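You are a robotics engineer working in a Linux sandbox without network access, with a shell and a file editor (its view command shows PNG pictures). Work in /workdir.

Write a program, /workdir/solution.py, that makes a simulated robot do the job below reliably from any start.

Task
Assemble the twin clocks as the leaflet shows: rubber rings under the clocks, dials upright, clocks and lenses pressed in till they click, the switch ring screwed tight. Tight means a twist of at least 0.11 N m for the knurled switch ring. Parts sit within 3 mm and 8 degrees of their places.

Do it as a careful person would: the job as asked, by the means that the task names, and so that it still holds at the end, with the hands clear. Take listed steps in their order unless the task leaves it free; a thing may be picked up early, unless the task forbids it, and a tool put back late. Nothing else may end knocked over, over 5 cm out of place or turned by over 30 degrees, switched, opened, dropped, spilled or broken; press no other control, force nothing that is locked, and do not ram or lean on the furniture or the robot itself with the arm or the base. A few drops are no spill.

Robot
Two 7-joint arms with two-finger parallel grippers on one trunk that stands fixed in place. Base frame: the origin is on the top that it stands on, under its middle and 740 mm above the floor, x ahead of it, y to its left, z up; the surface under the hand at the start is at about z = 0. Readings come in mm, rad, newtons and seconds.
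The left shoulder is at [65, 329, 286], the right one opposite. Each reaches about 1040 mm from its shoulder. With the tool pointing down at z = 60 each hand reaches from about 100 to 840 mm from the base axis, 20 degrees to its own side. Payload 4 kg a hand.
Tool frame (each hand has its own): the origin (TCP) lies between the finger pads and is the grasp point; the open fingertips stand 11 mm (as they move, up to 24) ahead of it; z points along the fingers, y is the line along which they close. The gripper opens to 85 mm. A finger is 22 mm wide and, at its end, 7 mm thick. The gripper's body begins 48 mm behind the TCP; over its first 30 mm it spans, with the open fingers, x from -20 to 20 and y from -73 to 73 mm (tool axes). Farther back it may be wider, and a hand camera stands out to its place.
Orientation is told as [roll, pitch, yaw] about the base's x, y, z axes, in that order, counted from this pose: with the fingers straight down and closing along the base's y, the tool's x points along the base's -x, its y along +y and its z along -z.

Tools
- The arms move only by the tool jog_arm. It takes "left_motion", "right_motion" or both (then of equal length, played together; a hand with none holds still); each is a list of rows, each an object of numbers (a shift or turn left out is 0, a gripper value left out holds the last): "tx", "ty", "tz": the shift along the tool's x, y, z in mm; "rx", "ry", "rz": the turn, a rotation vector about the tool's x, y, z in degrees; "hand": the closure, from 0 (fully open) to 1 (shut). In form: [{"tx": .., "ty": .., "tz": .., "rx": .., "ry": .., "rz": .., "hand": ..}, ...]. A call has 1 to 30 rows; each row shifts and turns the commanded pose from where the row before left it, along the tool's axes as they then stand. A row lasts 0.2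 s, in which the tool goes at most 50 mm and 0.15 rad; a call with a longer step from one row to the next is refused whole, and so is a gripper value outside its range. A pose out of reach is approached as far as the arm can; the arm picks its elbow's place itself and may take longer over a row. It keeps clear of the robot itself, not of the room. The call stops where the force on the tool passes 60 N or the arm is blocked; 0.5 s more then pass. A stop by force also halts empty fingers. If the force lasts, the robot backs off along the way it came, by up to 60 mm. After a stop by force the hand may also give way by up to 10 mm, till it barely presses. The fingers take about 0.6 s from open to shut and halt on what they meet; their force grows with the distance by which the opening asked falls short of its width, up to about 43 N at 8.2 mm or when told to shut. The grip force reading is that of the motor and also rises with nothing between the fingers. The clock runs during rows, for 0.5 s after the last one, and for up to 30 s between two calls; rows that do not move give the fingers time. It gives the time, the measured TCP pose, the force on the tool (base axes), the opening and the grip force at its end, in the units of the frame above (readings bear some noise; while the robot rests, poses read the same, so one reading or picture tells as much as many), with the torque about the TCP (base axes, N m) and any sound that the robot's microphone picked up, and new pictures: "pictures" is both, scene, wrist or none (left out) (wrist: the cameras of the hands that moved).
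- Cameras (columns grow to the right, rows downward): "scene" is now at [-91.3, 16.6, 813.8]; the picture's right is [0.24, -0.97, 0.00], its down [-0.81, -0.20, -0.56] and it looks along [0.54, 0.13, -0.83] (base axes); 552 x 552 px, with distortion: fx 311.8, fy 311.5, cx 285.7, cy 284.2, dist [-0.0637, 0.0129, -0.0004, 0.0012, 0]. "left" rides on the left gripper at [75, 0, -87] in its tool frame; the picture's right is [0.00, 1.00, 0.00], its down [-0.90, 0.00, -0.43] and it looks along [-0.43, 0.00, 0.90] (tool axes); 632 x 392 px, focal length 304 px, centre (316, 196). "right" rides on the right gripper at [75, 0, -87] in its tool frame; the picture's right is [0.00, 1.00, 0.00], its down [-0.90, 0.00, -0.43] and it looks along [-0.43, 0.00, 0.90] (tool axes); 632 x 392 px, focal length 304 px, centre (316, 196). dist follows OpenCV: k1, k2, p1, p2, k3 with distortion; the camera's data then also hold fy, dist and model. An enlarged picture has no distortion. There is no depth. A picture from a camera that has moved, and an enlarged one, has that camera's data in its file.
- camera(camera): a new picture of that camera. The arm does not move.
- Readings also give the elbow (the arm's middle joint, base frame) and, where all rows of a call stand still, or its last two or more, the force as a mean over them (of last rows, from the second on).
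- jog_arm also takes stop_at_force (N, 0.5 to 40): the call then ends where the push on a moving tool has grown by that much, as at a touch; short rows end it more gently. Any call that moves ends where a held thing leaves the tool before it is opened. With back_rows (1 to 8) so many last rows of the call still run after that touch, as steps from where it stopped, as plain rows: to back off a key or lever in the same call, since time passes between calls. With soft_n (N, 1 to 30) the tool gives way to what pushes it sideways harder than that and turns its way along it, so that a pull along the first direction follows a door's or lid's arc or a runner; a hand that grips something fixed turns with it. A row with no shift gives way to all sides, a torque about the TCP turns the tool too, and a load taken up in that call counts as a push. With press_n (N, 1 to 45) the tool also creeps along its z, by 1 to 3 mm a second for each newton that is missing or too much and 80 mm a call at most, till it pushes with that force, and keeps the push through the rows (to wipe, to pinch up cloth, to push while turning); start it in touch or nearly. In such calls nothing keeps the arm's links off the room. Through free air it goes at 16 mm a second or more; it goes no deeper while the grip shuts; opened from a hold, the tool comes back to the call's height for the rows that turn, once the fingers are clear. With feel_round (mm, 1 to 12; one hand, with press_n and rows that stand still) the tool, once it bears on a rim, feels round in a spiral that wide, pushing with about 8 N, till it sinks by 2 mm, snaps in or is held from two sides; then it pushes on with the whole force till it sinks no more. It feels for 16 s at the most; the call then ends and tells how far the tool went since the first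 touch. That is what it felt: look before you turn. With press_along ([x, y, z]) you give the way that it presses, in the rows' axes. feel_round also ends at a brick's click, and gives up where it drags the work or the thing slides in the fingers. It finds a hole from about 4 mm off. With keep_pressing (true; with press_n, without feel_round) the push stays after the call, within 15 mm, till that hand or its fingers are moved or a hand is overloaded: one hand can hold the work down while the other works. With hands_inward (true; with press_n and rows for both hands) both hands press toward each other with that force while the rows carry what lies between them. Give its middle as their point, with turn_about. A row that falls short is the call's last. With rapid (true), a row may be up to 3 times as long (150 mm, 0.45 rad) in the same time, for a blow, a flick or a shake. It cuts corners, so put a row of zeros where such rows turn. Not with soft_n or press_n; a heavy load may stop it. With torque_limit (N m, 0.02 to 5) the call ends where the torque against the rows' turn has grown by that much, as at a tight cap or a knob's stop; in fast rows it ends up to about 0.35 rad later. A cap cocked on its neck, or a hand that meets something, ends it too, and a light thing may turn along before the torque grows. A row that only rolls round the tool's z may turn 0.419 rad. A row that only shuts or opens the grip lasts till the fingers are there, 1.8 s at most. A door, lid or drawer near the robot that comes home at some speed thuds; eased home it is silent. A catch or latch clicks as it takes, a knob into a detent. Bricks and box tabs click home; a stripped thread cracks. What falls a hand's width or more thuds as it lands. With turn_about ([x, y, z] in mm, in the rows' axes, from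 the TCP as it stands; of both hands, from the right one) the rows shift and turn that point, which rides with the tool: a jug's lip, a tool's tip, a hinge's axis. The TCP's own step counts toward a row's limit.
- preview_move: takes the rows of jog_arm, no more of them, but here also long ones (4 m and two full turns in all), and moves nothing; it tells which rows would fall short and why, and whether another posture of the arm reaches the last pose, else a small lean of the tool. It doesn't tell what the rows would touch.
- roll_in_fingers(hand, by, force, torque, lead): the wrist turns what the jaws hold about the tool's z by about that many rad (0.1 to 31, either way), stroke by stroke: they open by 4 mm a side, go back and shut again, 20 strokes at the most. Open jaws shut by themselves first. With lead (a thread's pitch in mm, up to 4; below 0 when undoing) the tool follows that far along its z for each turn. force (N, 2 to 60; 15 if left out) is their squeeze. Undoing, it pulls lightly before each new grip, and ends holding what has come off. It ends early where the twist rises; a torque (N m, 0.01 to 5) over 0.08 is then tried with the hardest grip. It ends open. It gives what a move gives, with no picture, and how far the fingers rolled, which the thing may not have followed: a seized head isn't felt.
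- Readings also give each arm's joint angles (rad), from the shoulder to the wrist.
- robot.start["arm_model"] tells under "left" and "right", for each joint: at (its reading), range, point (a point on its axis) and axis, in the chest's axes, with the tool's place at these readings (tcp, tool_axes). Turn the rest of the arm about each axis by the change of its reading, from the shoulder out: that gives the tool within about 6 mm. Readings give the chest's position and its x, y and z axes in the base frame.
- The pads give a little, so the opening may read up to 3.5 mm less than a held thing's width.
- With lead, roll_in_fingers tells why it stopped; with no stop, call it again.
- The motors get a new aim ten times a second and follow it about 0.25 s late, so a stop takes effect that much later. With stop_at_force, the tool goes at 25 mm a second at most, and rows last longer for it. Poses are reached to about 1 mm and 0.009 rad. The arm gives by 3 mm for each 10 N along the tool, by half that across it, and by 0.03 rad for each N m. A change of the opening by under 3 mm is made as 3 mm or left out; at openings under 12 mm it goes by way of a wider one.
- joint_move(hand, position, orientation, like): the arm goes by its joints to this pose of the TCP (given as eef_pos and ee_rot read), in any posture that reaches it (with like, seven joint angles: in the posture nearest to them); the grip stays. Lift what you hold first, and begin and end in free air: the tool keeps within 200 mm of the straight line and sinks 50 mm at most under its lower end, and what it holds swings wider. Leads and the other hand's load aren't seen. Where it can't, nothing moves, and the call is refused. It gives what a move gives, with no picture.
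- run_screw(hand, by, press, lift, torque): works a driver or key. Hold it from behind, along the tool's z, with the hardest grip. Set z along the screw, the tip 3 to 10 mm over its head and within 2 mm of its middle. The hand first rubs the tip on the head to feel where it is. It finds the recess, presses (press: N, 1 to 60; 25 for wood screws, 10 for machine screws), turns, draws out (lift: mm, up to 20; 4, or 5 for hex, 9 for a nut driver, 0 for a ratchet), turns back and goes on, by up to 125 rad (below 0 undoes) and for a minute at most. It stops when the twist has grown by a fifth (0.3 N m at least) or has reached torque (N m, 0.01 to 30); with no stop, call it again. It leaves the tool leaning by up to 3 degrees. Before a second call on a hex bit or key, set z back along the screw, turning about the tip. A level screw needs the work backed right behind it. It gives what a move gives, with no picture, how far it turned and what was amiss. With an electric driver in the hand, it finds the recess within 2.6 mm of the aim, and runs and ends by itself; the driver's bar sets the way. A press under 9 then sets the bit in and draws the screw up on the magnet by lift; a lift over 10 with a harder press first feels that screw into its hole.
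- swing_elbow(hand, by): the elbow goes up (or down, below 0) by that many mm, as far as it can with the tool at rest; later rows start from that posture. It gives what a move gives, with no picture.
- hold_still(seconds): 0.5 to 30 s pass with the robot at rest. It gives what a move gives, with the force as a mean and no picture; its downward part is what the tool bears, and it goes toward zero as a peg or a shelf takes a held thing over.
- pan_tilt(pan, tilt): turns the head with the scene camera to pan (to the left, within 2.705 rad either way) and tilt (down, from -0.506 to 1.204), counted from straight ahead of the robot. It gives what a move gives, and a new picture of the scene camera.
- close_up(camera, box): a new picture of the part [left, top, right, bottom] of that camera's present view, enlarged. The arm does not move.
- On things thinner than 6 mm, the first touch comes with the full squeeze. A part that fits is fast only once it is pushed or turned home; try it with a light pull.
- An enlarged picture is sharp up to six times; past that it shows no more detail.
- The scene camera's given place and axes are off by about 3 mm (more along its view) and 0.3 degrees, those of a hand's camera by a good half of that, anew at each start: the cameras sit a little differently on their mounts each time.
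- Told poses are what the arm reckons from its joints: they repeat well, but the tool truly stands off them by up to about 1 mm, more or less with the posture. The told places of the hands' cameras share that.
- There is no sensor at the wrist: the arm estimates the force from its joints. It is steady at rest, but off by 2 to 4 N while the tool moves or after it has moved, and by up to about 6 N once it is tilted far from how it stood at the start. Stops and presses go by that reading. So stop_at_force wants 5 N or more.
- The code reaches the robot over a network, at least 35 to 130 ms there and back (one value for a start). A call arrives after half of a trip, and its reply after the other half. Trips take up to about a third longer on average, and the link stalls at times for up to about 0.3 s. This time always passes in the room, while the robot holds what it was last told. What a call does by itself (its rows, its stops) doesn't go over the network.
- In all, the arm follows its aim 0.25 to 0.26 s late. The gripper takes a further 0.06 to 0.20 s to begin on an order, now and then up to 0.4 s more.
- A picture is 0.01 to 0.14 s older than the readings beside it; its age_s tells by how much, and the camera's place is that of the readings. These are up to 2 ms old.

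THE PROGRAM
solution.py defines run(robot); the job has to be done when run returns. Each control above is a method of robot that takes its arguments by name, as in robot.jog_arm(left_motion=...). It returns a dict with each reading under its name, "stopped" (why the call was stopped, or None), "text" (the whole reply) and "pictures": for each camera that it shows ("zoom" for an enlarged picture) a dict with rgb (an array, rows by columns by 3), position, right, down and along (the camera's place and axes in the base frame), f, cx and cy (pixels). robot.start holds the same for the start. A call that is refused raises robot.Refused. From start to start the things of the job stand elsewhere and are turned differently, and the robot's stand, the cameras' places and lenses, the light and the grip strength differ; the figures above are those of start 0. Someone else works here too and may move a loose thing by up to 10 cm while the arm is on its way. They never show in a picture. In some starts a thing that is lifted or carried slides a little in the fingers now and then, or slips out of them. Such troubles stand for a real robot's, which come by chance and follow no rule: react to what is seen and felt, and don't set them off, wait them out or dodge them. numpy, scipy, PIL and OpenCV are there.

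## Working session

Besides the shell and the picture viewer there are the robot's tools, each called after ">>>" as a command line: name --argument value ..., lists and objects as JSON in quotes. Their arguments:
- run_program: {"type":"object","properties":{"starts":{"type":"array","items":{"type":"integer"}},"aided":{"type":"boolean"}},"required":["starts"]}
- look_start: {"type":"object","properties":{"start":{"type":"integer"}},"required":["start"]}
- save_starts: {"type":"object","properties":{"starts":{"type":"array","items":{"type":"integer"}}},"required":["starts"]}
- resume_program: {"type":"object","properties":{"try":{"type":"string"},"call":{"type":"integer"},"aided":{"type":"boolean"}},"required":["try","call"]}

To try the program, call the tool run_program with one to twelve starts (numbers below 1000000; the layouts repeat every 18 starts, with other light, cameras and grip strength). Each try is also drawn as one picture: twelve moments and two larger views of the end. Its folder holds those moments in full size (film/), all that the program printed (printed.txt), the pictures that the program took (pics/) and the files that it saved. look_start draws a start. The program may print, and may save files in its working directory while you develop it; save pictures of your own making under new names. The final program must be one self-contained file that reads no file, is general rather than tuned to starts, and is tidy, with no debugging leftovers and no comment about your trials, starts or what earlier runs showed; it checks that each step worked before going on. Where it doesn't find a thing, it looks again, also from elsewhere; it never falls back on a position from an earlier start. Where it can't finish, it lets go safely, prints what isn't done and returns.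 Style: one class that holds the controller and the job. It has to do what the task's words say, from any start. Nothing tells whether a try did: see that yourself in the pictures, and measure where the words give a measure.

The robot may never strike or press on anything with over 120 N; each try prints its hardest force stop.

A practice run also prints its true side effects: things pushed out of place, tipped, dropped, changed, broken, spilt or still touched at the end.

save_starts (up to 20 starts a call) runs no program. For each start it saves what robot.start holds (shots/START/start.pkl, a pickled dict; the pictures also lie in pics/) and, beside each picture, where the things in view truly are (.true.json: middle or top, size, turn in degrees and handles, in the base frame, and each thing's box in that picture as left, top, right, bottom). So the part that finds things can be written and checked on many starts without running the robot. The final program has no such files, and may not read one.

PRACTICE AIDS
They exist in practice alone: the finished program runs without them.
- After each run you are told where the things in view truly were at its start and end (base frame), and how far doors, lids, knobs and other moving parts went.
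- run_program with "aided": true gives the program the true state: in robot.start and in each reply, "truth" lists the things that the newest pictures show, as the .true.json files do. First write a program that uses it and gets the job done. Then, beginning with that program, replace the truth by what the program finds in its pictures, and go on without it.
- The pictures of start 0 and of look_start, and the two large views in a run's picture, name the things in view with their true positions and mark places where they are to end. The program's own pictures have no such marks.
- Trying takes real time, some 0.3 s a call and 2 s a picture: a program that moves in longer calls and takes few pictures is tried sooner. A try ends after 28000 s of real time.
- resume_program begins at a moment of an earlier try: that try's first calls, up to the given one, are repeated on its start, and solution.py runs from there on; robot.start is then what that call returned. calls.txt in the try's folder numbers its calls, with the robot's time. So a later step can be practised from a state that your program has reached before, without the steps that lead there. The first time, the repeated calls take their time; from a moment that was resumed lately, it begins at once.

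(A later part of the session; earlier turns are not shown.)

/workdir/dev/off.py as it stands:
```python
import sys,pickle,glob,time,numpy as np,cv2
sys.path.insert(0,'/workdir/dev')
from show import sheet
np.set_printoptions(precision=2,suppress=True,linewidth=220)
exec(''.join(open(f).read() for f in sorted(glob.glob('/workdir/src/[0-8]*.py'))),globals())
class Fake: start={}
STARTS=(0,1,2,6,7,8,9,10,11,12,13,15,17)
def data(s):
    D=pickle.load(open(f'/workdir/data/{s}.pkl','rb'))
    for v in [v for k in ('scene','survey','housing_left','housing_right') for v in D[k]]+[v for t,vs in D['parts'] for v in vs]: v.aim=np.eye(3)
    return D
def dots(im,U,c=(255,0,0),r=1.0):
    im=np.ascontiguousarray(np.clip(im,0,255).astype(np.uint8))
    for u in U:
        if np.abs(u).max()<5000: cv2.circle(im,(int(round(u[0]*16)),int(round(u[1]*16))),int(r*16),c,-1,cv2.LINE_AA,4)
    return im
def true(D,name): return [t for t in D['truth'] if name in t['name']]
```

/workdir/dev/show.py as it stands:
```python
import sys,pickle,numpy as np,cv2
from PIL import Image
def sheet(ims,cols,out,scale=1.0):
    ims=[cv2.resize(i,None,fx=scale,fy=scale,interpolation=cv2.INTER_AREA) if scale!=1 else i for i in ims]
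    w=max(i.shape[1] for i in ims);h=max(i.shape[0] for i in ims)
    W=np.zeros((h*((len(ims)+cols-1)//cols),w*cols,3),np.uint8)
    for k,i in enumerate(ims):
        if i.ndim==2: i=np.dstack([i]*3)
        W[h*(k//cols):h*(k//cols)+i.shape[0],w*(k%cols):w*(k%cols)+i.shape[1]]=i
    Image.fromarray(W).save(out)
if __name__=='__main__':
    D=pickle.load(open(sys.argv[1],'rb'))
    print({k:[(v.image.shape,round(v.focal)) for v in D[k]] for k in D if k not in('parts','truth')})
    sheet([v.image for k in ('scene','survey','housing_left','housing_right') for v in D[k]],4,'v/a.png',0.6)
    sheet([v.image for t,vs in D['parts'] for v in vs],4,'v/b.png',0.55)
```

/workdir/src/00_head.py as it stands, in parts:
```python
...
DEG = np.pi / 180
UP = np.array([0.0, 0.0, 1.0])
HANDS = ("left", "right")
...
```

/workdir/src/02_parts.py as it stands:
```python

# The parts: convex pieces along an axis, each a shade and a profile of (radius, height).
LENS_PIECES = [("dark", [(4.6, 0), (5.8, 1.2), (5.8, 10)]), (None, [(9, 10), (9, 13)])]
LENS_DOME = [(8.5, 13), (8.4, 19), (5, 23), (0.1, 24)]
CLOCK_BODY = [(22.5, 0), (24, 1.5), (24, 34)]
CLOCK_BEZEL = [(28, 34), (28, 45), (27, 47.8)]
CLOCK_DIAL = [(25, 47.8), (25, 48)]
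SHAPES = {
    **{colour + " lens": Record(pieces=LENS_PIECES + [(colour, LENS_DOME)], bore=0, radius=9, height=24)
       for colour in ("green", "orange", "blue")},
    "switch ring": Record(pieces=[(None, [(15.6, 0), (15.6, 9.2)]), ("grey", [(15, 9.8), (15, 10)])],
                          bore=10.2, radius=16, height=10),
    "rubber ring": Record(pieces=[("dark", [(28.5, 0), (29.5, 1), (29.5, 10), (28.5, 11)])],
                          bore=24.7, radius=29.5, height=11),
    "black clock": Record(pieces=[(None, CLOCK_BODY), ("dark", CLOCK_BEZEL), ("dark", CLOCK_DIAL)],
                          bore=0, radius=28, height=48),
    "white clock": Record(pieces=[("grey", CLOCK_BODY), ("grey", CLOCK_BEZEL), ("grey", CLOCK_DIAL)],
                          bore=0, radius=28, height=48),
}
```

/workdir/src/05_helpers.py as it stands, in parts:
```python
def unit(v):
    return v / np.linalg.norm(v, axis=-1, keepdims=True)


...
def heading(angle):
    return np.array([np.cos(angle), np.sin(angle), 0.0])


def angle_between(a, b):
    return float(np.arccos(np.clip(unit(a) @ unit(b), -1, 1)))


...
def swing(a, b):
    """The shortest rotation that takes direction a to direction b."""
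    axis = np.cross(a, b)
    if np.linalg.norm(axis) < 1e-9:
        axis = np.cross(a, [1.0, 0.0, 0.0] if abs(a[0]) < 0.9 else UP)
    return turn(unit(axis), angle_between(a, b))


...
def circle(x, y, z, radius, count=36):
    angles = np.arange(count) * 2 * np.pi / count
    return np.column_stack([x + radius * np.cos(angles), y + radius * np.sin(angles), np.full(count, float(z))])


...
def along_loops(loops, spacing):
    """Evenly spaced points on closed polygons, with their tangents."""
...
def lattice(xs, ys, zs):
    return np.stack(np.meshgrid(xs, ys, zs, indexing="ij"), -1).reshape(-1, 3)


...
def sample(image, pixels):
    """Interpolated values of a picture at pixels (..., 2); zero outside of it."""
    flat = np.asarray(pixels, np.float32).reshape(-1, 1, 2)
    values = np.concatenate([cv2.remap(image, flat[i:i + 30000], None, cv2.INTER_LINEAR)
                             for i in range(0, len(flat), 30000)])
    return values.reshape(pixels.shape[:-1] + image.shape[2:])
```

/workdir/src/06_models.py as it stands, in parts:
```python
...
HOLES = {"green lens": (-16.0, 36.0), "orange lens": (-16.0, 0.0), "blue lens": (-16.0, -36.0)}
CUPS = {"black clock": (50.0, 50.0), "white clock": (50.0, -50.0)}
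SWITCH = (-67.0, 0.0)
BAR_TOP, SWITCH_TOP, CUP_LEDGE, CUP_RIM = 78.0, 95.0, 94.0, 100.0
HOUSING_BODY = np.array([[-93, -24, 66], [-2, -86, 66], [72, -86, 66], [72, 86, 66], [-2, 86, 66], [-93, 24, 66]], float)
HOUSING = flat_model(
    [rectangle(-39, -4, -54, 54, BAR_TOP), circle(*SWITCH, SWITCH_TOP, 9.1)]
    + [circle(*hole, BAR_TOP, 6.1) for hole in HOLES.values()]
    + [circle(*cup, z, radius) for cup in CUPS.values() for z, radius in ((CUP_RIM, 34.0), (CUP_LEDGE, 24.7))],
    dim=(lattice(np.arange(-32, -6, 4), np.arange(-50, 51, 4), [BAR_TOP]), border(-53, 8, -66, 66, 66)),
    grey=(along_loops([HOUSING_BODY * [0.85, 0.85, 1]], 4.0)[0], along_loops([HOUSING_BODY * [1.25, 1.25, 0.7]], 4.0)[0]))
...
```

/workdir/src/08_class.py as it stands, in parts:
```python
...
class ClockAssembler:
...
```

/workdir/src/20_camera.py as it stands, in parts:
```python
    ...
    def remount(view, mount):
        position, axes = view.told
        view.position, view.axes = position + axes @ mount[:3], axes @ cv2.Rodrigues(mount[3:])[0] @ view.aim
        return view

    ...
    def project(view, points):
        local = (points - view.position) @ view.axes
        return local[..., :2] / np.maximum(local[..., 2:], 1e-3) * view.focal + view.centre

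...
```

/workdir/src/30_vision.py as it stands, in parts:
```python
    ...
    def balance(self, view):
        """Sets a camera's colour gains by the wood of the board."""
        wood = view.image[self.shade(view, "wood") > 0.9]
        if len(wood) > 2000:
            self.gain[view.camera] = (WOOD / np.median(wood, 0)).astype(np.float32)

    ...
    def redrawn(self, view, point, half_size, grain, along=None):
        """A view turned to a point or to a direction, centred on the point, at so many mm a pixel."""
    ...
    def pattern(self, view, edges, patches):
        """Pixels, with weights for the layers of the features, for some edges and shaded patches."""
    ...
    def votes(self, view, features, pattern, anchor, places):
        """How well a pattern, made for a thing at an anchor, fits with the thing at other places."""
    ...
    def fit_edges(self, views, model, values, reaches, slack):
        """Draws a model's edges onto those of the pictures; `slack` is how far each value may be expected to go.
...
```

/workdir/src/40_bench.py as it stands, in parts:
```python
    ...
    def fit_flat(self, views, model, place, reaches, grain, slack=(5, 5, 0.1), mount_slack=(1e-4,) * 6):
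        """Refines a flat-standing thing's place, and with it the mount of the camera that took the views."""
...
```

```bash
cd /workdir && python3 - <<'EOF'
p='src/06_models.py'; s=open(p).read()
s=s.replace("78.0, 95.0, 94.0, 100.0","77.3, 95.0, 94.0, 100.0")
s=s.replace("""    + [circle(*cup, z, radius) for cup in CUPS.values() for z, radius in ((CUP_RIM, 34.0), (CUP_LEDGE, 24.7))],""",
"""    + [circle(*cup, z, radius) for cup in CUPS.values()
       for z, radius in ((CUP_RIM, 33.8), (CUP_RIM - 1.4, 30.4), (CUP_LEDGE, 24.7))],""")
s=s.replace("BAR_TOP, 6.1)","BAR_TOP, 6.0)")
s+='''

def solid(pieces, bore=0.0):
    """A round part from convex pieces along its axis, each a shade and a profile of (radius, height)."""
    profile = np.array([corner for _, corners in pieces for corner in corners], float)
    shape = Record(bore=bore, profile=profile, radius=profile[:, 0].max(), height=profile[-1, 1], rims=[], skins={})
    shape.size = np.hypot(shape.radius, shape.height / 2)
    middle = UP * shape.height / 2
    spacing = min(shape.radius - bore, shape.height) / 5
    for shade, corners in pieces:
        shape.rims.append(np.vstack([circle(0, 0, z, r) for r, z in corners]) - middle)
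        section = np.array([(bore, 0, corners[0][1]), *[(r, 0, z) for r, z in corners], (bore, 0, corners[-1][1])])
        for (r, _, z), (outward, _, upward) in zip(*along_loops([section], spacing)):
            if shade and r > 0.3:
                ring = circle(0, 0, z, r, int(np.ceil(2 * np.pi * r / spacing)))
                normals = np.column_stack([ring[:, :2] / r * upward, np.full(len(ring), -outward)])
                shape.skins.setdefault(shade, []).append(np.hstack([ring - middle, normals * spacing ** 2]))
    shape.skins = {shade: np.vstack(rings) for shade, rings in shape.skins.items()}
    shape.corners = np.vstack(shape.rims)
    shape.area = np.pi * (shape.radius ** 2 - bore ** 2)
    return shape


LENS_FOOT = [("dark", [(4.6, 0), (5.8, 1.2), (5.8, 10)]), (None, [(9, 10), (9, 13)])]
LENS_DOME = [(8.5, 13), (8.4, 19), (5, 23), (0.1, 24)]
CLOCK_BODY = [(22.5, 0), (24, 1.5), (24, 34)]
CLOCK_BEZEL = [(28, 34), (28, 45), (27, 47.8)]
CLOCK_DIAL = [(25, 47.8), (25, 48)]
SHAPES = {
    **{name: solid(LENS_FOOT + [(name.split()[0], LENS_DOME)]) for name in HOLES},
    "switch ring": solid([(None, [(15.6, 0), (15.6, 9.2)]), ("grey", [(15, 9.8), (15, 10)])], bore=10.2),
    "rubber ring": solid([("dark", [(28.5, 0), (29.5, 1), (29.5, 10), (28.5, 11)])], bore=24.7),
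    "black clock": solid([(None, CLOCK_BODY), ("dark", CLOCK_BEZEL), ("dark", CLOCK_DIAL)]),
    "white clock": solid([(None, CLOCK_BODY), (None, CLOCK_BEZEL), ("grey", CLOCK_DIAL)]),
}
'''
open(p,'w').write(s)
EOF
rm src/02_parts.py
cat > src/50_parts.py <<'EOF'
    # ----------------------------------------------------------------- parts

    @staticmethod
    def hidden(shape, points, eye):
        """Which points, in a part's frame, the part itself hides from an eye."""
        steps = np.geomspace(0.7, 2 * shape.size, 18)[:, None, None]
        probes = points + steps * unit(eye - points)
        radius, height = np.hypot(probes[..., 0], probes[..., 1]), probes[..., 2] + shape.height / 2
        outer = np.interp(height, shape.profile[:, 1], shape.profile[:, 0], left=0, right=0)
        return ((radius < outer - 0.3) & (radius > shape.bore * 1.01)
                & (np.abs(probes[..., 2]) < shape.height / 2 - 0.05)).any(0)

    def outline(self, shape, eye):
        """The edges of a part that an eye in its frame sees."""
        facing = swing(UP, unit(-eye))
        loops = []
        for rim in shape.rims:
            local = (rim - eye) @ facing
            loops.append(rim[cv2.convexHull((local[:, :2] / local[:, 2:] * 100).astype(np.float32),
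                                            returnPoints=False).ravel()])
        if shape.bore:
            loops += [circle(0, 0, end * shape.height / 2, shape.bore) for end in (1, -1)]
        points, tangents = along_loops(loops, shape.size / 12)
        keep = ~self.hidden(shape, points, eye)
        return points[keep], tangents[keep]

    def part_pattern(self, view, shape, centre, axis):
        frame = swing(UP, axis)
        eye = (view.position - centre) @ frame
        points, tangents = self.outline(shape, eye)
        patches = []
        for skin in shape.skins.values():
            areas = (skin[:, 3:] * unit(eye - skin[:, :3])).sum(1)
            skin, areas = skin[areas > 0], areas[areas > 0]
            areas = areas * ~self.hidden(shape, skin[:, :3], eye)
            patches.append((skin[:, :3] @ frame.T + centre, 0.6 * areas / max(areas.sum(), shape.area)))
        return self.pattern(view, (points @ frame.T + centre, tangents @ frame.T, 1.0), patches)

    def likeness(self, name, views, centre, axis):
        """How well each view shows a part at a pose: by its edges, and by its shades."""
        shape, scores = SHAPES[name], []
        for view in views:
            view = self.redrawn(view, centre, shape.size * 1.3, shape.size / 45)
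            pixels, weights = self.part_pattern(view, shape, centre, axis)
            layers = (sample(self.features(view, shape.skins, 0.7), pixels) * weights).sum(0)
            scores.append((layers[:2].sum(), layers[2:].sum()))
        return np.array(scores)

    def refine(self, name, views, centre, axis, slack=(5, 5, 5, 0.3, 0.3), frame=None):
        """A part's pose fitted to the edges; the slack is along and about the axes of a frame."""
        shape, frame = SHAPES[name], swing(UP, axis) if frame is None else frame
        upright = swing(UP, axis)

        def pose_of(values):
            return centre + frame @ values[:3], cv2.Rodrigues(frame[:, :2] @ values[3:])[0] @ upright

        def edges_for(view, values, edges):
            position, rotation = pose_of(values)
            edges = edges or self.outline(shape, (view.position - position) @ rotation)
            return view, edges[0] @ rotation.T + position, edges[1] @ rotation.T, edges

        near = [self.redrawn(view, centre, shape.size * 1.5, shape.size / 60) for view in views]
        values, _ = self.fit_edges(near, edges_for, np.zeros(5), shape.size * np.array([3, 2.4, 1.8, 1.3, 1, 0.8]) / 30,
                                   np.array(slack))
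        position, rotation = pose_of(values)
        scores = self.likeness(name, views, position, rotation[:, 2])
        return Record(name=name, centre=position, axis=rotation[:, 2], scores=scores, score=scores.mean(0).sum())

    @staticmethod
    def attitudes(name, step):
        """Directions that a part's axis may have as it lies about."""
        tilts = {"lens": (30, 60, 90, 120, 155, 180), "clock": (25, 45, 63, 83, 180), "ring": (18, 35, 55, 90)}
        return [UP] + [heading(angle) * np.sin(tilt) + UP * np.cos(tilt)
                       for tilt in np.array(tilts[name.split()[1]]) * DEG
                       for angle in np.arange(0, 2 * np.pi, step / max(np.sin(tilt), 0.01))]

    def recognise(self, name, views, point, span, axes):
        """The pose that fits a part best near a point, in pictures from several directions."""
        shape = SHAPES[name]
        grain = shape.size / 20
        steps = np.arange(-span, span + 0.1, 1.5 * grain)
        places = point + lattice(steps, steps, steps[np.abs(steps) < 22])
        near = [self.redrawn(view, point, shape.size + 1.5 * span, grain) for view in views]
        features = [self.features(view, shape.skins, 1.3) for view in near]
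        trials = []
        for axis in axes:
            scores = sum(self.votes(view, layers, self.part_pattern(view, shape, point, axis), point, places)
                         for view, layers in zip(near, features))
            scores[places[:, 2] + (shape.corners @ swing(UP, axis)[2]).min() < -4] = -9
            trials.append((scores.max(), places[scores.argmax()], axis))
        trials.sort(key=lambda trial: -trial[0])
        return max((self.refine(name, views, *trial[1:]) for trial in trials[:5]), key=lambda fit: fit.score)

EOF
cat >> dev/off.py <<'EOF'
NAME={'green lamp lens':'green lens','orange lamp lens':'orange lens','blue lamp lens':'blue lens','rubber mounting ring':'rubber ring','knurled switch ring':'switch ring','black speedometer':'black clock','white rev counter':'white clock'}
def calibrated(s):
    A=ClockAssembler(Fake); D=data(s); T=true(D,'housing')[0]; H=np.r_[T['centre'][:2],(T['yaw']+90)*DEG]
    for hand in HANDS:
        vs=D['housing_'+hand]; A.balance(vs[0])
        g,q=A.fit_flat(vs,HOUSING,H,(4,3,2,1.5,1,1),0.4,mount_slack=(2,2,2,.003,.003,.003))
    A.housing=g; A.balance(D['scene'][1])
    for v in D['survey']+[v for t,vs in D['parts'] for v in vs]: A.remount(v,A.mount[v.camera])
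    return A,D
def overlay(A,v,fit,size=200):
    sh=SHAPES[fit.name]; w=A.redrawn(v,fit.centre,sh.size*1.4,sh.size*2.8/size); fr=swing(UP,fit.axis)
    P,_=A.outline(sh,(w.position-fit.centre)@fr)
    return dots(w.image,A.project(w,P@fr.T+fit.centre),r=.7)
EOF
cat > dev/t.py <<'EOF'
from off import *
ims=[]; rng=np.random.default_rng(0); stat={}
for s in STARTS:
    A,D=calibrated(s)
    for t,vs in D['parts']:
        n=NAME[t['name']]; t0=time.time(); c=np.array(t['centre'])
        f=A.recognise(n,vs[:2],c+rng.uniform(-6,6,3),18,A.attitudes(n,20*DEG))
        tilt=angle_between(f.axis,UP)/DEG; e=f.centre-c
        bad=np.abs(e).max()>1.8 or abs(tilt-t['tilt'])>5
        stat.setdefault(n,[]).append(np.r_[e,abs(tilt-t['tilt']),f.scores.mean(0),f.score])
        if bad or t['tilt']:
            print(s,n,e,'tilt %.0f/%d'%(tilt,t['tilt']),f.scores.ravel(),'%.1fs'%(time.time()-t0),'BAD'*int(bad))
            ims+=[overlay(A,v,f) for v in vs[:2]]
for n,a in stat.items(): a=np.array(a); print(n,'median',np.median(a,0),'std',a.std(0)[:4],'min',a.min(0)[4:])
sheet(ims,8,'v/a.png',1)
EOF
python3 dev/t.py
```

```text
0 black clock [-0.86 -0.16  3.59] tilt 175/0 [ 0.63 -0.03  0.66  0.02] 0.4s BAD
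0 white clock [-1.43  0.62 -0.27] tilt 7/0 [0.68 0.31 0.68 0.34] 0.4s BAD
0 blue lens [-0.02  0.72  0.32] tilt 178/180 [0.73 0.22 0.71 0.22] 0.7s 
1 black clock [-0.68 -0.27  4.19] tilt 176/0 [ 0.58 -0.04  0.69  0.01] 0.4s BAD
1 white clock [-1.87 -1.07  0.58] tilt 7/0 [0.7  0.31 0.66 0.36] 0.4s BAD
1 green lens [-0.31 -0.94  1.52] tilt 5/0 [0.8  0.41 0.79 0.39] 0.7s BAD
1 blue lens [-0.26 -0.33  1.84] tilt 5/0 [0.78 0.49 0.75 0.5 ] 0.7s BAD
2 black clock [0.96 0.42 6.05] tilt 173/0 [ 0.54 -0.01  0.67  0.03] 0.4s BAD
2 orange lens [-0.34  0.54  0.49] tilt 93/90 [0.58 0.42 0.5  0.39] 0.8s 
2 green lens [-0.69  0.15  0.6 ] tilt 91/90 [0.6  0.56 0.58 0.29] 0.8s 
6 white clock [ 3.05 -1.64  0.64] tilt 20/83 [0.16 0.27 0.26 0.21] 0.4s BAD
6 blue lens [-0.63  0.13  0.85] tilt 5/0 [0.65 0.43 0.84 0.49] 0.8s BAD
7 black clock [-0.76  1.63  2.96] tilt 178/0 [ 0.64 -0.05  0.67 -0.06] 0.4s BAD
7 white clock [ 0.42  1.24 -0.16] tilt 66/66 [0.59 0.17 0.56 0.18] 0.4s 
7 blue lens [-1.14  0.9   1.95] tilt 6/0 [0.84 0.47 0.69 0.42] 0.8s BAD
8 black clock [-0.43  0.47  4.4 ] tilt 176/0 [ 0.64 -0.02  0.66  0.04] 0.4s BAD
8 white clock [-1.46 -0.69 -0.35] tilt 8/0 [0.74 0.33 0.69 0.3 ] 0.4s BAD
8 rubber ring [-0.54  0.34  0.19] tilt 34/35 [0.79 0.5  0.78 0.51] 0.5s 
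9 black clock [-0.74 -0.87  5.34] tilt 174/0 [ 0.62 -0.04  0.69  0.04] 0.4s BAD
9 white clock [-0.29  0.32  0.52] tilt 61/61 [0.57 0.19 0.59 0.19] 0.4s 
9 green lens [-1.14 -0.31  0.54] tilt 5/0 [0.8  0.42 0.76 0.31] 0.8s BAD
10 black clock [-0.17  1.78  7.26] tilt 170/0 [ 0.58 -0.04  0.75  0.06] 0.4s BAD
10 orange lens [-1.8   1.99  2.27] tilt 20/0 [0.93 0.41 0.48 0.35] 0.8s BAD
11 black clock [-0.11  0.61  3.82] tilt 176/0 [ 0.62 -0.01  0.65 -0.  ] 0.4s BAD
11 white clock [-1.49  0.43  0.34] tilt 7/0 [0.69 0.31 0.69 0.35] 0.4s BAD
11 blue lens [1.35 0.53 1.07] tilt 97/94 [0.71 0.47 0.66 0.5 ] 0.8s 
11 rubber ring [ 0.49  0.07 -0.08] tilt 31/32 [0.82 0.51 0.79 0.52] 0.5s 
12 black clock [-3.43 -2.65 -2.05] tilt 7/0 [ 0.79  0.31  0.57 -0.29] 0.4s BAD
12 white clock [-2.39 -1.42  1.07] tilt 7/0 [0.71 0.32 0.67 0.35] 0.4s BAD
12 orange lens [ 0.46 -1.3  -0.28] tilt 92/90 [0.69 0.36 0.65 0.33] 0.8s 
13 black clock [-0.29 -1.08  4.44] tilt 176/0 [ 0.66 -0.02  0.65  0.03] 0.4s BAD
13 rubber ring [ 1.02  0.63 -0.54] tilt 28/29 [0.74 0.53 0.79 0.54] 0.6s 
15 black clock [ 1.12 -0.12  7.58] tilt 173/0 [0.62 0.01 0.65 0.02] 0.4s BAD
15 white clock [-5.   -4.33 -7.49] tilt 5/83 [0.06 0.16 0.27 0.27] 0.4s BAD
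15 green lens [-0.38  1.35  3.24] tilt 10/0 [0.56 0.26 0.63 0.44] 0.8s BAD
15 orange lens [ 0.75 -0.21 -0.36] tilt 157/157 [ 0.66 -0.1   0.77  0.19] 0.8s 
17 black clock [0.59 0.26 5.55] tilt 172/0 [0.58 0.   0.61 0.03] 0.4s BAD
17 white clock [-1.02  1.49  0.99] tilt 7/0 [0.7  0.32 0.69 0.37] 0.4s BAD
17 green lens [-0.39  1.11  2.62] tilt 1/0 [0.61 0.39 0.76 0.45] 0.8s BAD
17 rubber ring [1.12 0.26 0.16] tilt 34/35 [0.81 0.49 0.79 0.46] 0.5s 
black clock median [ -0.29  -0.12   4.4  173.61   0.65   0.     0.65] std [ 1.08  1.15  2.78 61.66] min [ 0.59 -0.06  0.6 ]
switch ring median [-0.14  0.29  0.59  1.65  0.54  0.36  0.92] std [0.48 0.58 0.33 0.89] min [0.48 0.06 0.71]
white clock median [-1.02  0.43  0.34  7.04  0.68  0.32  0.99] std [ 1.75  1.53  2.13 24.05] min [0.16 0.17 0.38]
green lens median [-0.38  0.15  1.06  2.39  0.76  0.4   1.14] std [0.47 0.64 0.82 2.67] min [0.59 0.35 0.95]
orange lens median [0.03 0.36 1.09 2.12 0.74 0.43 1.17] std [0.77 0.9  0.82 4.84] min [0.54 0.05 0.77]
blue lens median [-0.26  0.45  1.02  2.65  0.76  0.47  1.26] std [0.81 0.49 0.56 1.71] min [0.68 0.22 0.94]
rubber ring median [-0.28  0.47 -0.32  0.7   0.91  0.49  1.37] std [0.88 0.66 0.56 0.39] min [0.76 0.34 1.25]
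```

View /workdir/v/a.png

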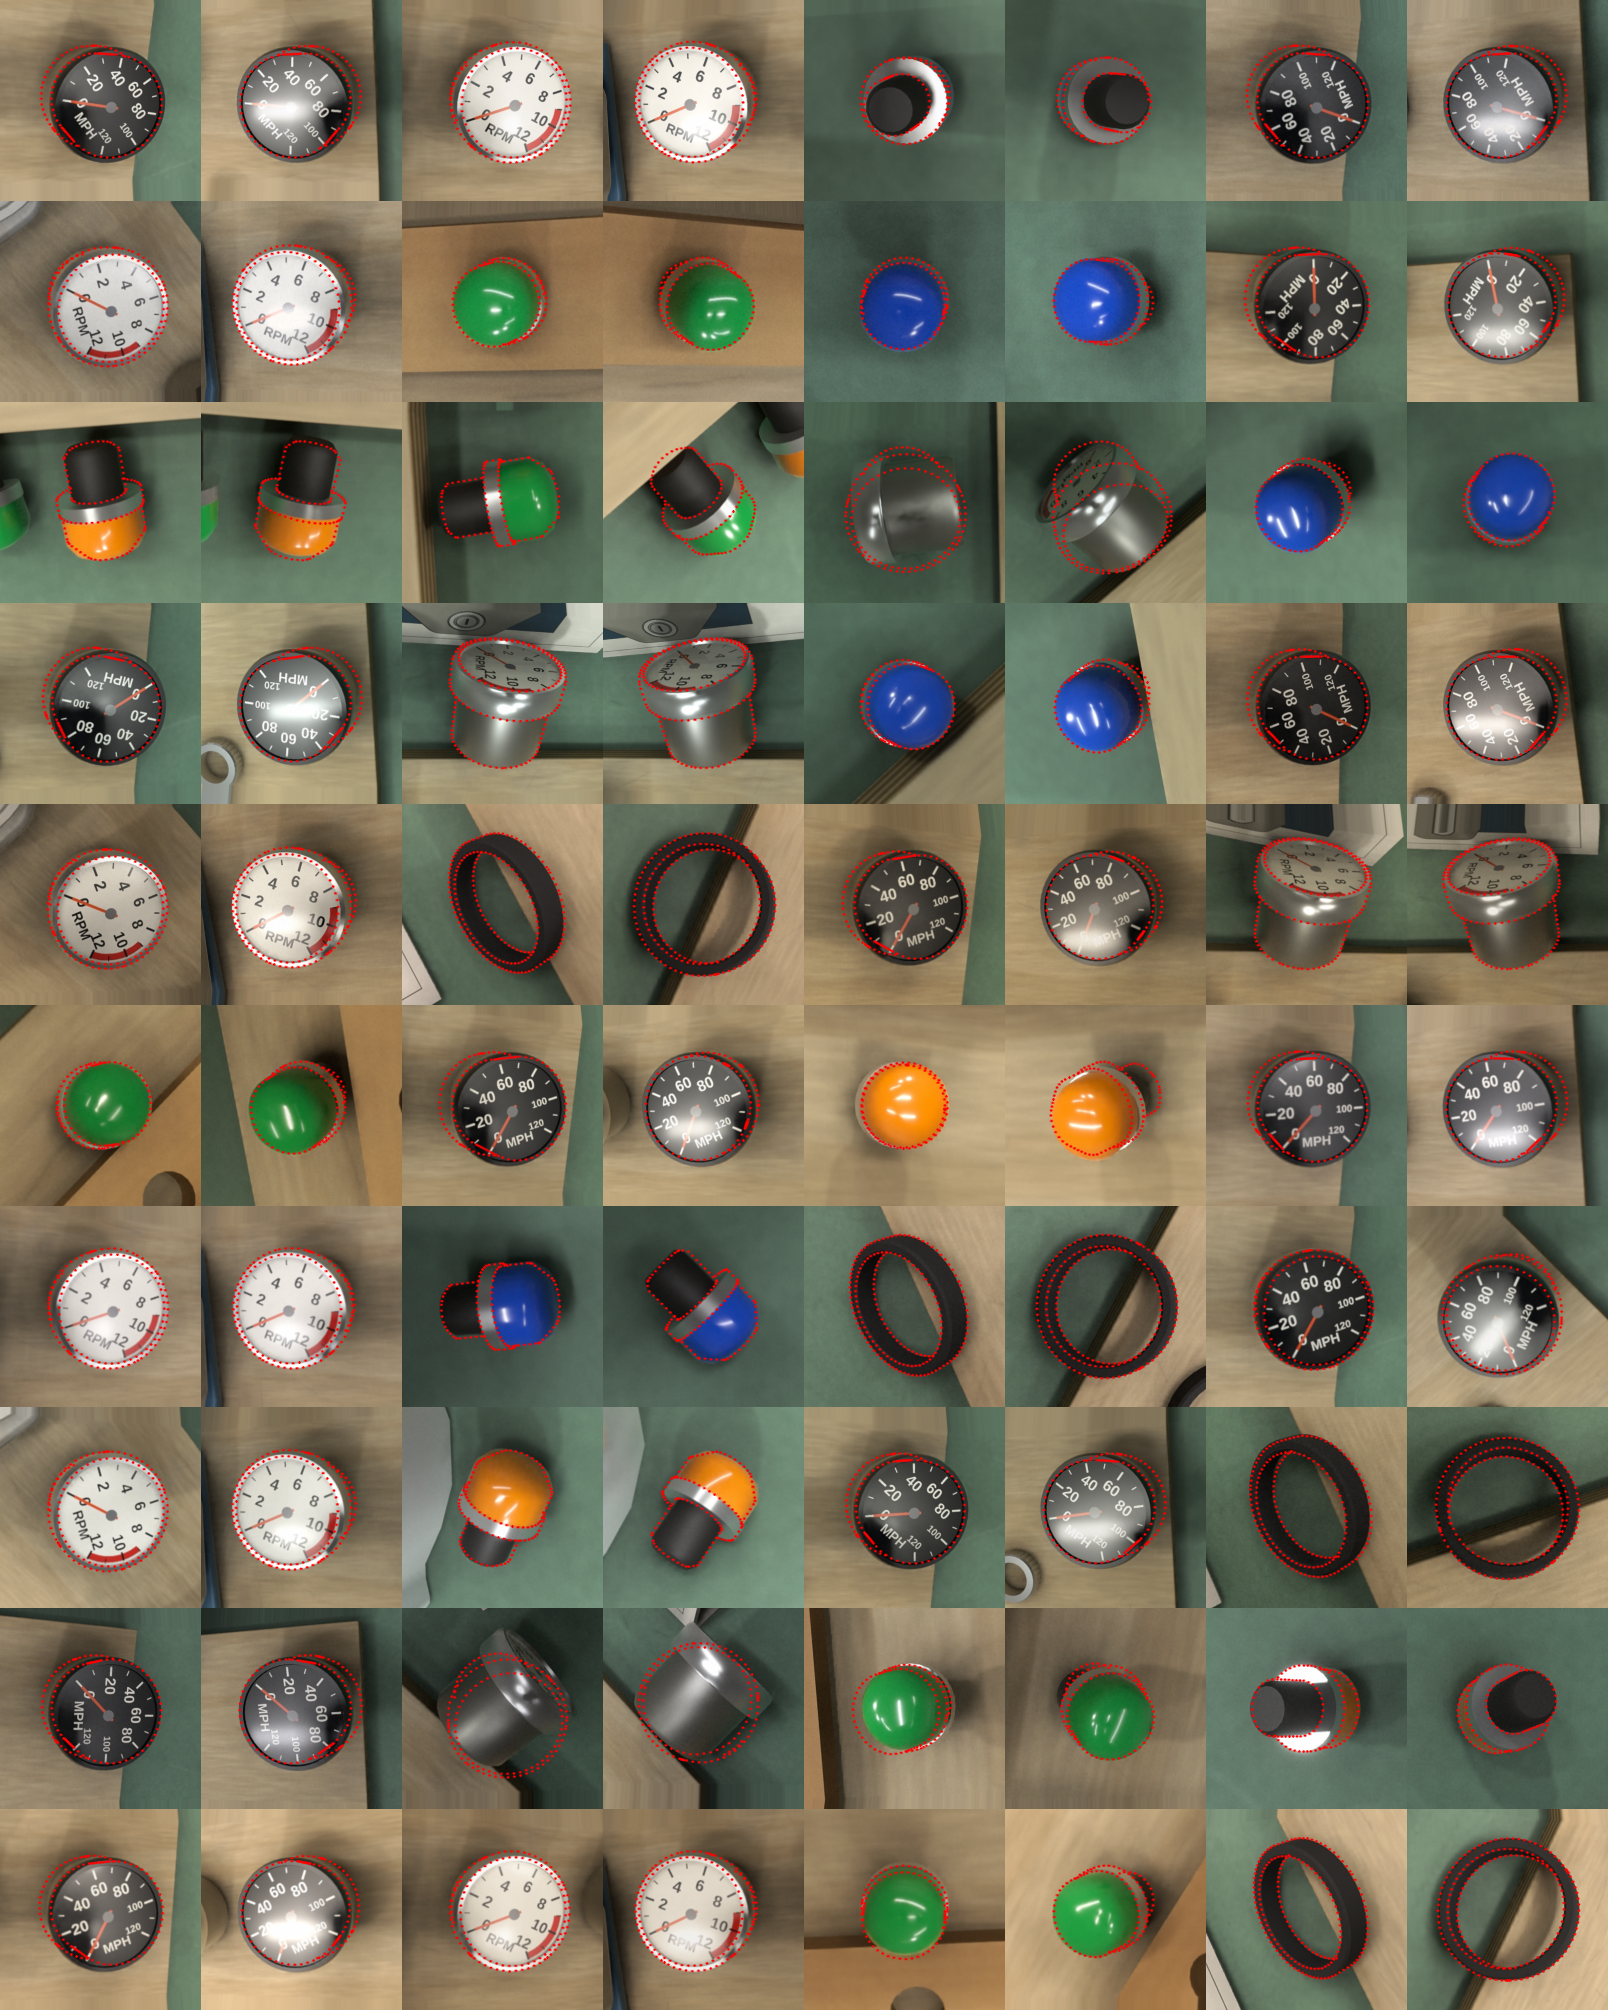

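```bash
cd /workdir && cat > dev/t2.py <<'EOF'
from off import *
ims=[]
def sec(A,v,f,size=500):
    sh=SHAPES[f.name]; w=A.redrawn(v,f.centre,sh.size*1.15,sh.size*2.3/size); fr=swing(UP,f.axis)
    P,_=A.outline(sh,(w.position-f.centre)@fr)
    return dots(w.image,A.project(w,P@fr.T+f.centre),r=1.2)
for s,key,ks in ((11,'blue',(0,)),(12,'orange',(0,)),(15,'rev',(2,)),(6,'rev',(0,1)),(9,'rev',(0,)),(13,'speed',(0,)),(13,'rev',(0,))):
    A,D=calibrated(s)
    t,vs=[p for p in D['parts'] if key in p[0]['name']][0]; n=NAME[t['name']]; c=np.array(t['centre'],float)
    if t['tilt']==0: f=A.refine(n,vs,c,UP,(2,2,.01,1e-4,1e-4))
    elif 'lens' in n: f=A.recognise(n,vs,c,10,A.attitudes(n,20*DEG))
    else: f=max((A.refine(n,vs,c,heading(a*DEG)*np.sin(t['tilt']*DEG)+UP*np.cos(t['tilt']*DEG)) for a in range(-30,31,10)),key=lambda f:f.scores[:,0].sum())
    print(s,n,f.centre-c,f.axis,f.scores.ravel())
    ims+=[sec(A,vs[k],f,440) for k in ks]
sheet(ims,4,'v/a.png',1)
EOF
python3 dev/t2.py
```

```text
11 blue lens [1.2  0.38 0.73] [ 0.99  0.04 -0.13] [0.68 0.46 0.67 0.51 0.73 0.51]
12 orange lens [ 0.51 -1.37 -0.21] [ 0.84 -0.55 -0.02] [0.69 0.36 0.65 0.32]
15 white clock [-0.28  0.09  0.05] [ 0.99 -0.01  0.13] [ 0.58 -0.02  0.56  0.01  0.5   0.  ]
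6 white clock [-0.36  1.18 -0.18] [0.99 0.06 0.12] [ 0.49  0.    0.59 -0.17  0.59  0.    0.59 -0.13]
9 white clock [-0.37  0.29  0.11] [0.88 0.01 0.48] [0.57 0.19 0.59 0.19 0.5  0.08]
13 black clock [ 0.03 -0.72  0.  ] [ 0. -0.  1.] [ 0.67 -0.22  0.71 -0.52]
13 white clock [ 0.16  0.39 -0.  ] [ 0. -0.  1.] [0.71 0.29 0.68 0.3 ]
```

View /workdir/v/a.png

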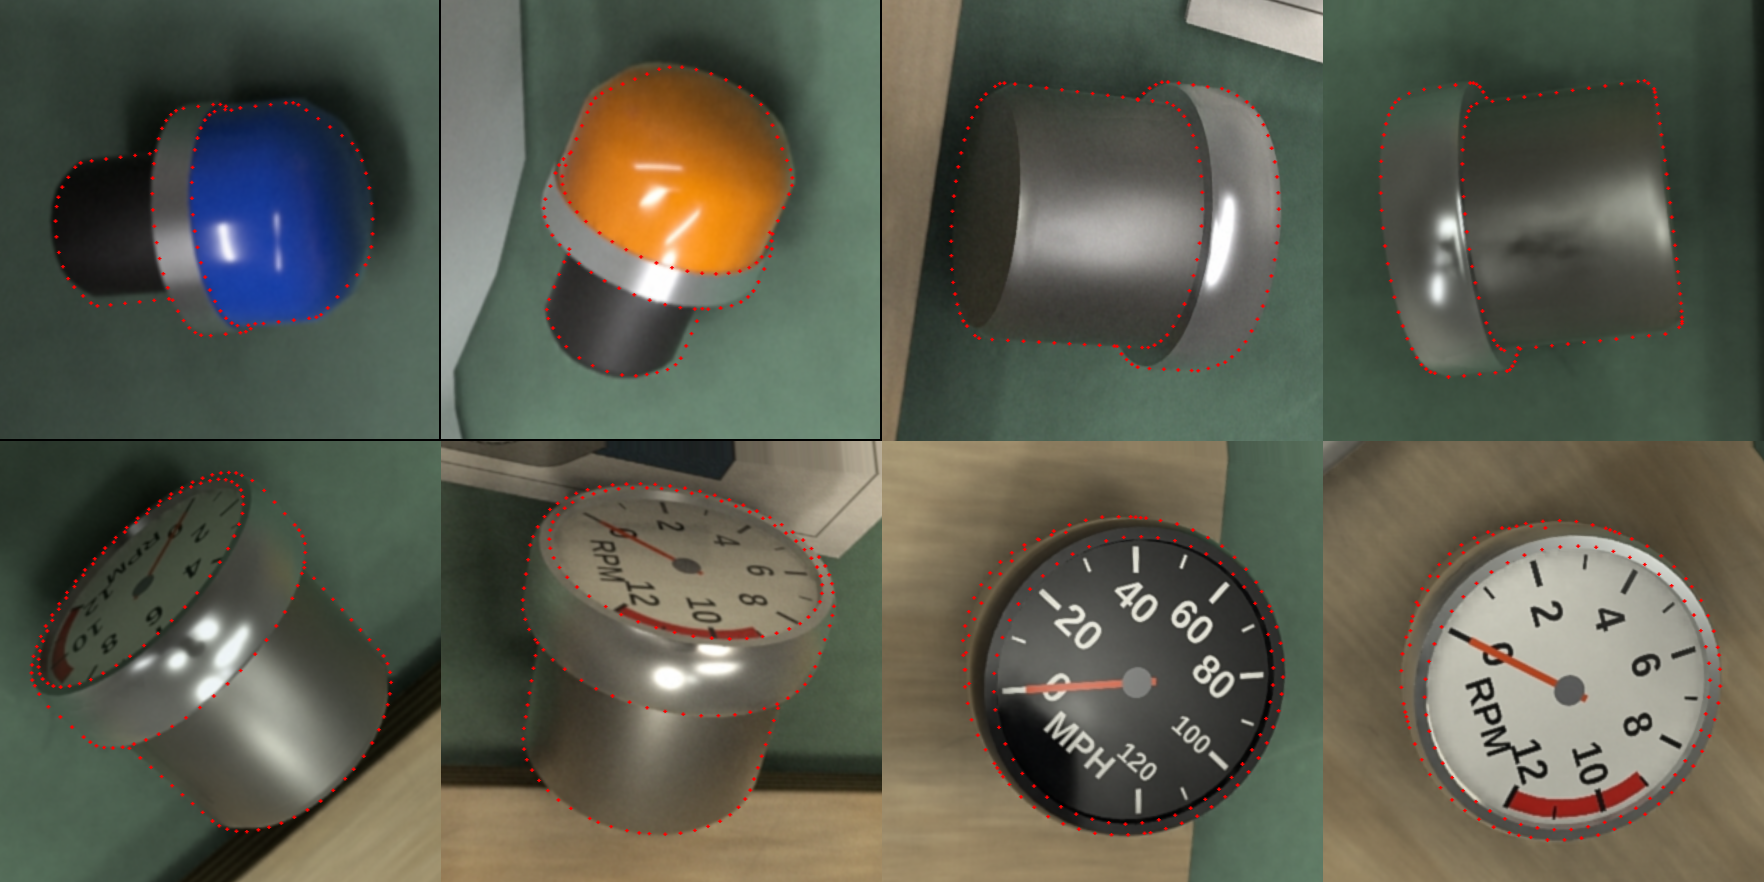

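```bash
cd /workdir && python3 - <<'EOF'
p='src/06_models.py'; s=open(p).read()
s=s.replace('''def solid(pieces, bore=0.0):
    """A round part from convex pieces along its axis, each a shade and a profile of (radius, height)."""''','''def solid(pieces, bore=0.0, marks=()):
    """A round part from convex pieces along its axis, each a shade and a profile of (radius, height)."""''')
s=s.replace("    shape.corners = np.vstack(shape.rims)\n","""    shape.corners = np.vstack(shape.rims)
    marks = [(bore, 0), (bore, shape.height)] if bore else marks
    shape.marks = [circle(0, 0, z, r) - middle for r, z in marks]
""")
open(p,'w').write(s)
p='src/50_parts.py'; s=open(p).read()
s=s.replace("        loops = []\n","        loops = list(shape.marks)\n")
s=s.replace('''        if shape.bore:
            loops += [circle(0, 0, end * shape.height / 2, shape.bore) for end in (1, -1)]
''','')
open(p,'w').write(s)
EOF
cat > dev/t2.py <<'EOF'
from off import *
inst={'lens':[],'clock':[],'switch':[],'rubber':[]}
for s in STARTS:
    A,D=calibrated(s)
    for t,vs in D['parts']:
        n=NAME[t['name']]; c=np.array(t['centre'],float); k=[k for k in inst if k in n][0]
        if t['tilt']==0:
            if s not in (0,2,7,9,12,13): continue
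            c[2]=t['foot_top_z'][0]+SHAPES[n].height/2
            f=A.refine(n,vs,c,UP,(2,2,.01,1e-4,1e-4))
        elif k!='clock': f=A.recognise(n,vs,c,10,A.attitudes(n,20*DEG))
        else: f=max((A.refine(n,vs,c,heading(a*DEG)*np.sin(t['tilt']*DEG)+UP*np.cos(t['tilt']*DEG)) for a in range(-10,11,10)),key=lambda f:f.scores[:,0].sum())
        sh=SHAPES[n]
        for v in vs:
            w=A.redrawn(v,f.centre,sh.size*1.3,sh.size/70); inst[k].append((A,w,A.features(w,[],0.7),f))
make={'lens':lambda p:solid([(None,[(p[0],0),(p[1],1.2),(p[1],p[2])]),(None,[(p[3],p[2]),(p[3],p[4])]),(None,[(p[5],p[4]),(p[5],p[6]),(p[7],p[8]),(.1,24)])]),
 'clock':lambda p:solid([(None,[(p[0],0),(p[0],p[1])]),(None,[(p[2],p[1]),(p[2],p[3]),(p[4],48)])],marks=[(p[5],p[6]),(p[7],p[8]),(p[4],48)]),
 'switch':lambda p:solid([(None,[(p[0],0),(p[0],p[1])]),(None,[(p[2],9.8),(p[2],10)])],bore=p[3]),
 'rubber':lambda p:solid([(None,[(p[0],0),(p[1],p[2]),(p[1],11-p[2]),(p[0],11)])],bore=p[3])}
P={'lens':[4.6,5.8,10,9,13,8.5,19,5,23],'clock':[24,34,28,45,27,25,48,2.8,48],'switch':[15.6,9.2,15,10.2],'rubber':[28.5,29.5,1,24.7]}
def score(k,p):
    sh=make[k](p); sh.marks=[m for m in sh.marks]; r=[]
    for A,w,F,f in inst[k]:
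        px,wt=A.part_pattern(w,sh,f.centre,f.axis); r.append((sample(F,px)*wt).sum())
    return np.mean(r)
for k in inst:
    p=np.array(P[k],float); b=score(k,p); b0=b
    for step in (1,.5,.5,.25,.25):
        for i in range(len(p)):
            for d in (step,-step):
                q=p.copy(); q[i]+=d; v=score(k,q)
                if v>b: p,b=q,v; break
    print(k,len(inst[k]),p,'%.3f -> %.3f'%(b0,b))
EOF
python3 dev/t2.py
```

```text
lens 45 [ 5.1   5.55 10.    9.   13.    8.5  19.5   4.5  23.  ] 0.659 -> 0.678
clock 33 [23.25 33.75 27.5  45.5  27.   25.   47.    1.8  47.  ] 0.620 -> 0.664
switch 12 [15.6   9.45 15.25 10.7 ] 0.406 -> 0.484
rubber 34 [27.5 29.5  1.  24.7] 0.800 -> 0.801
```

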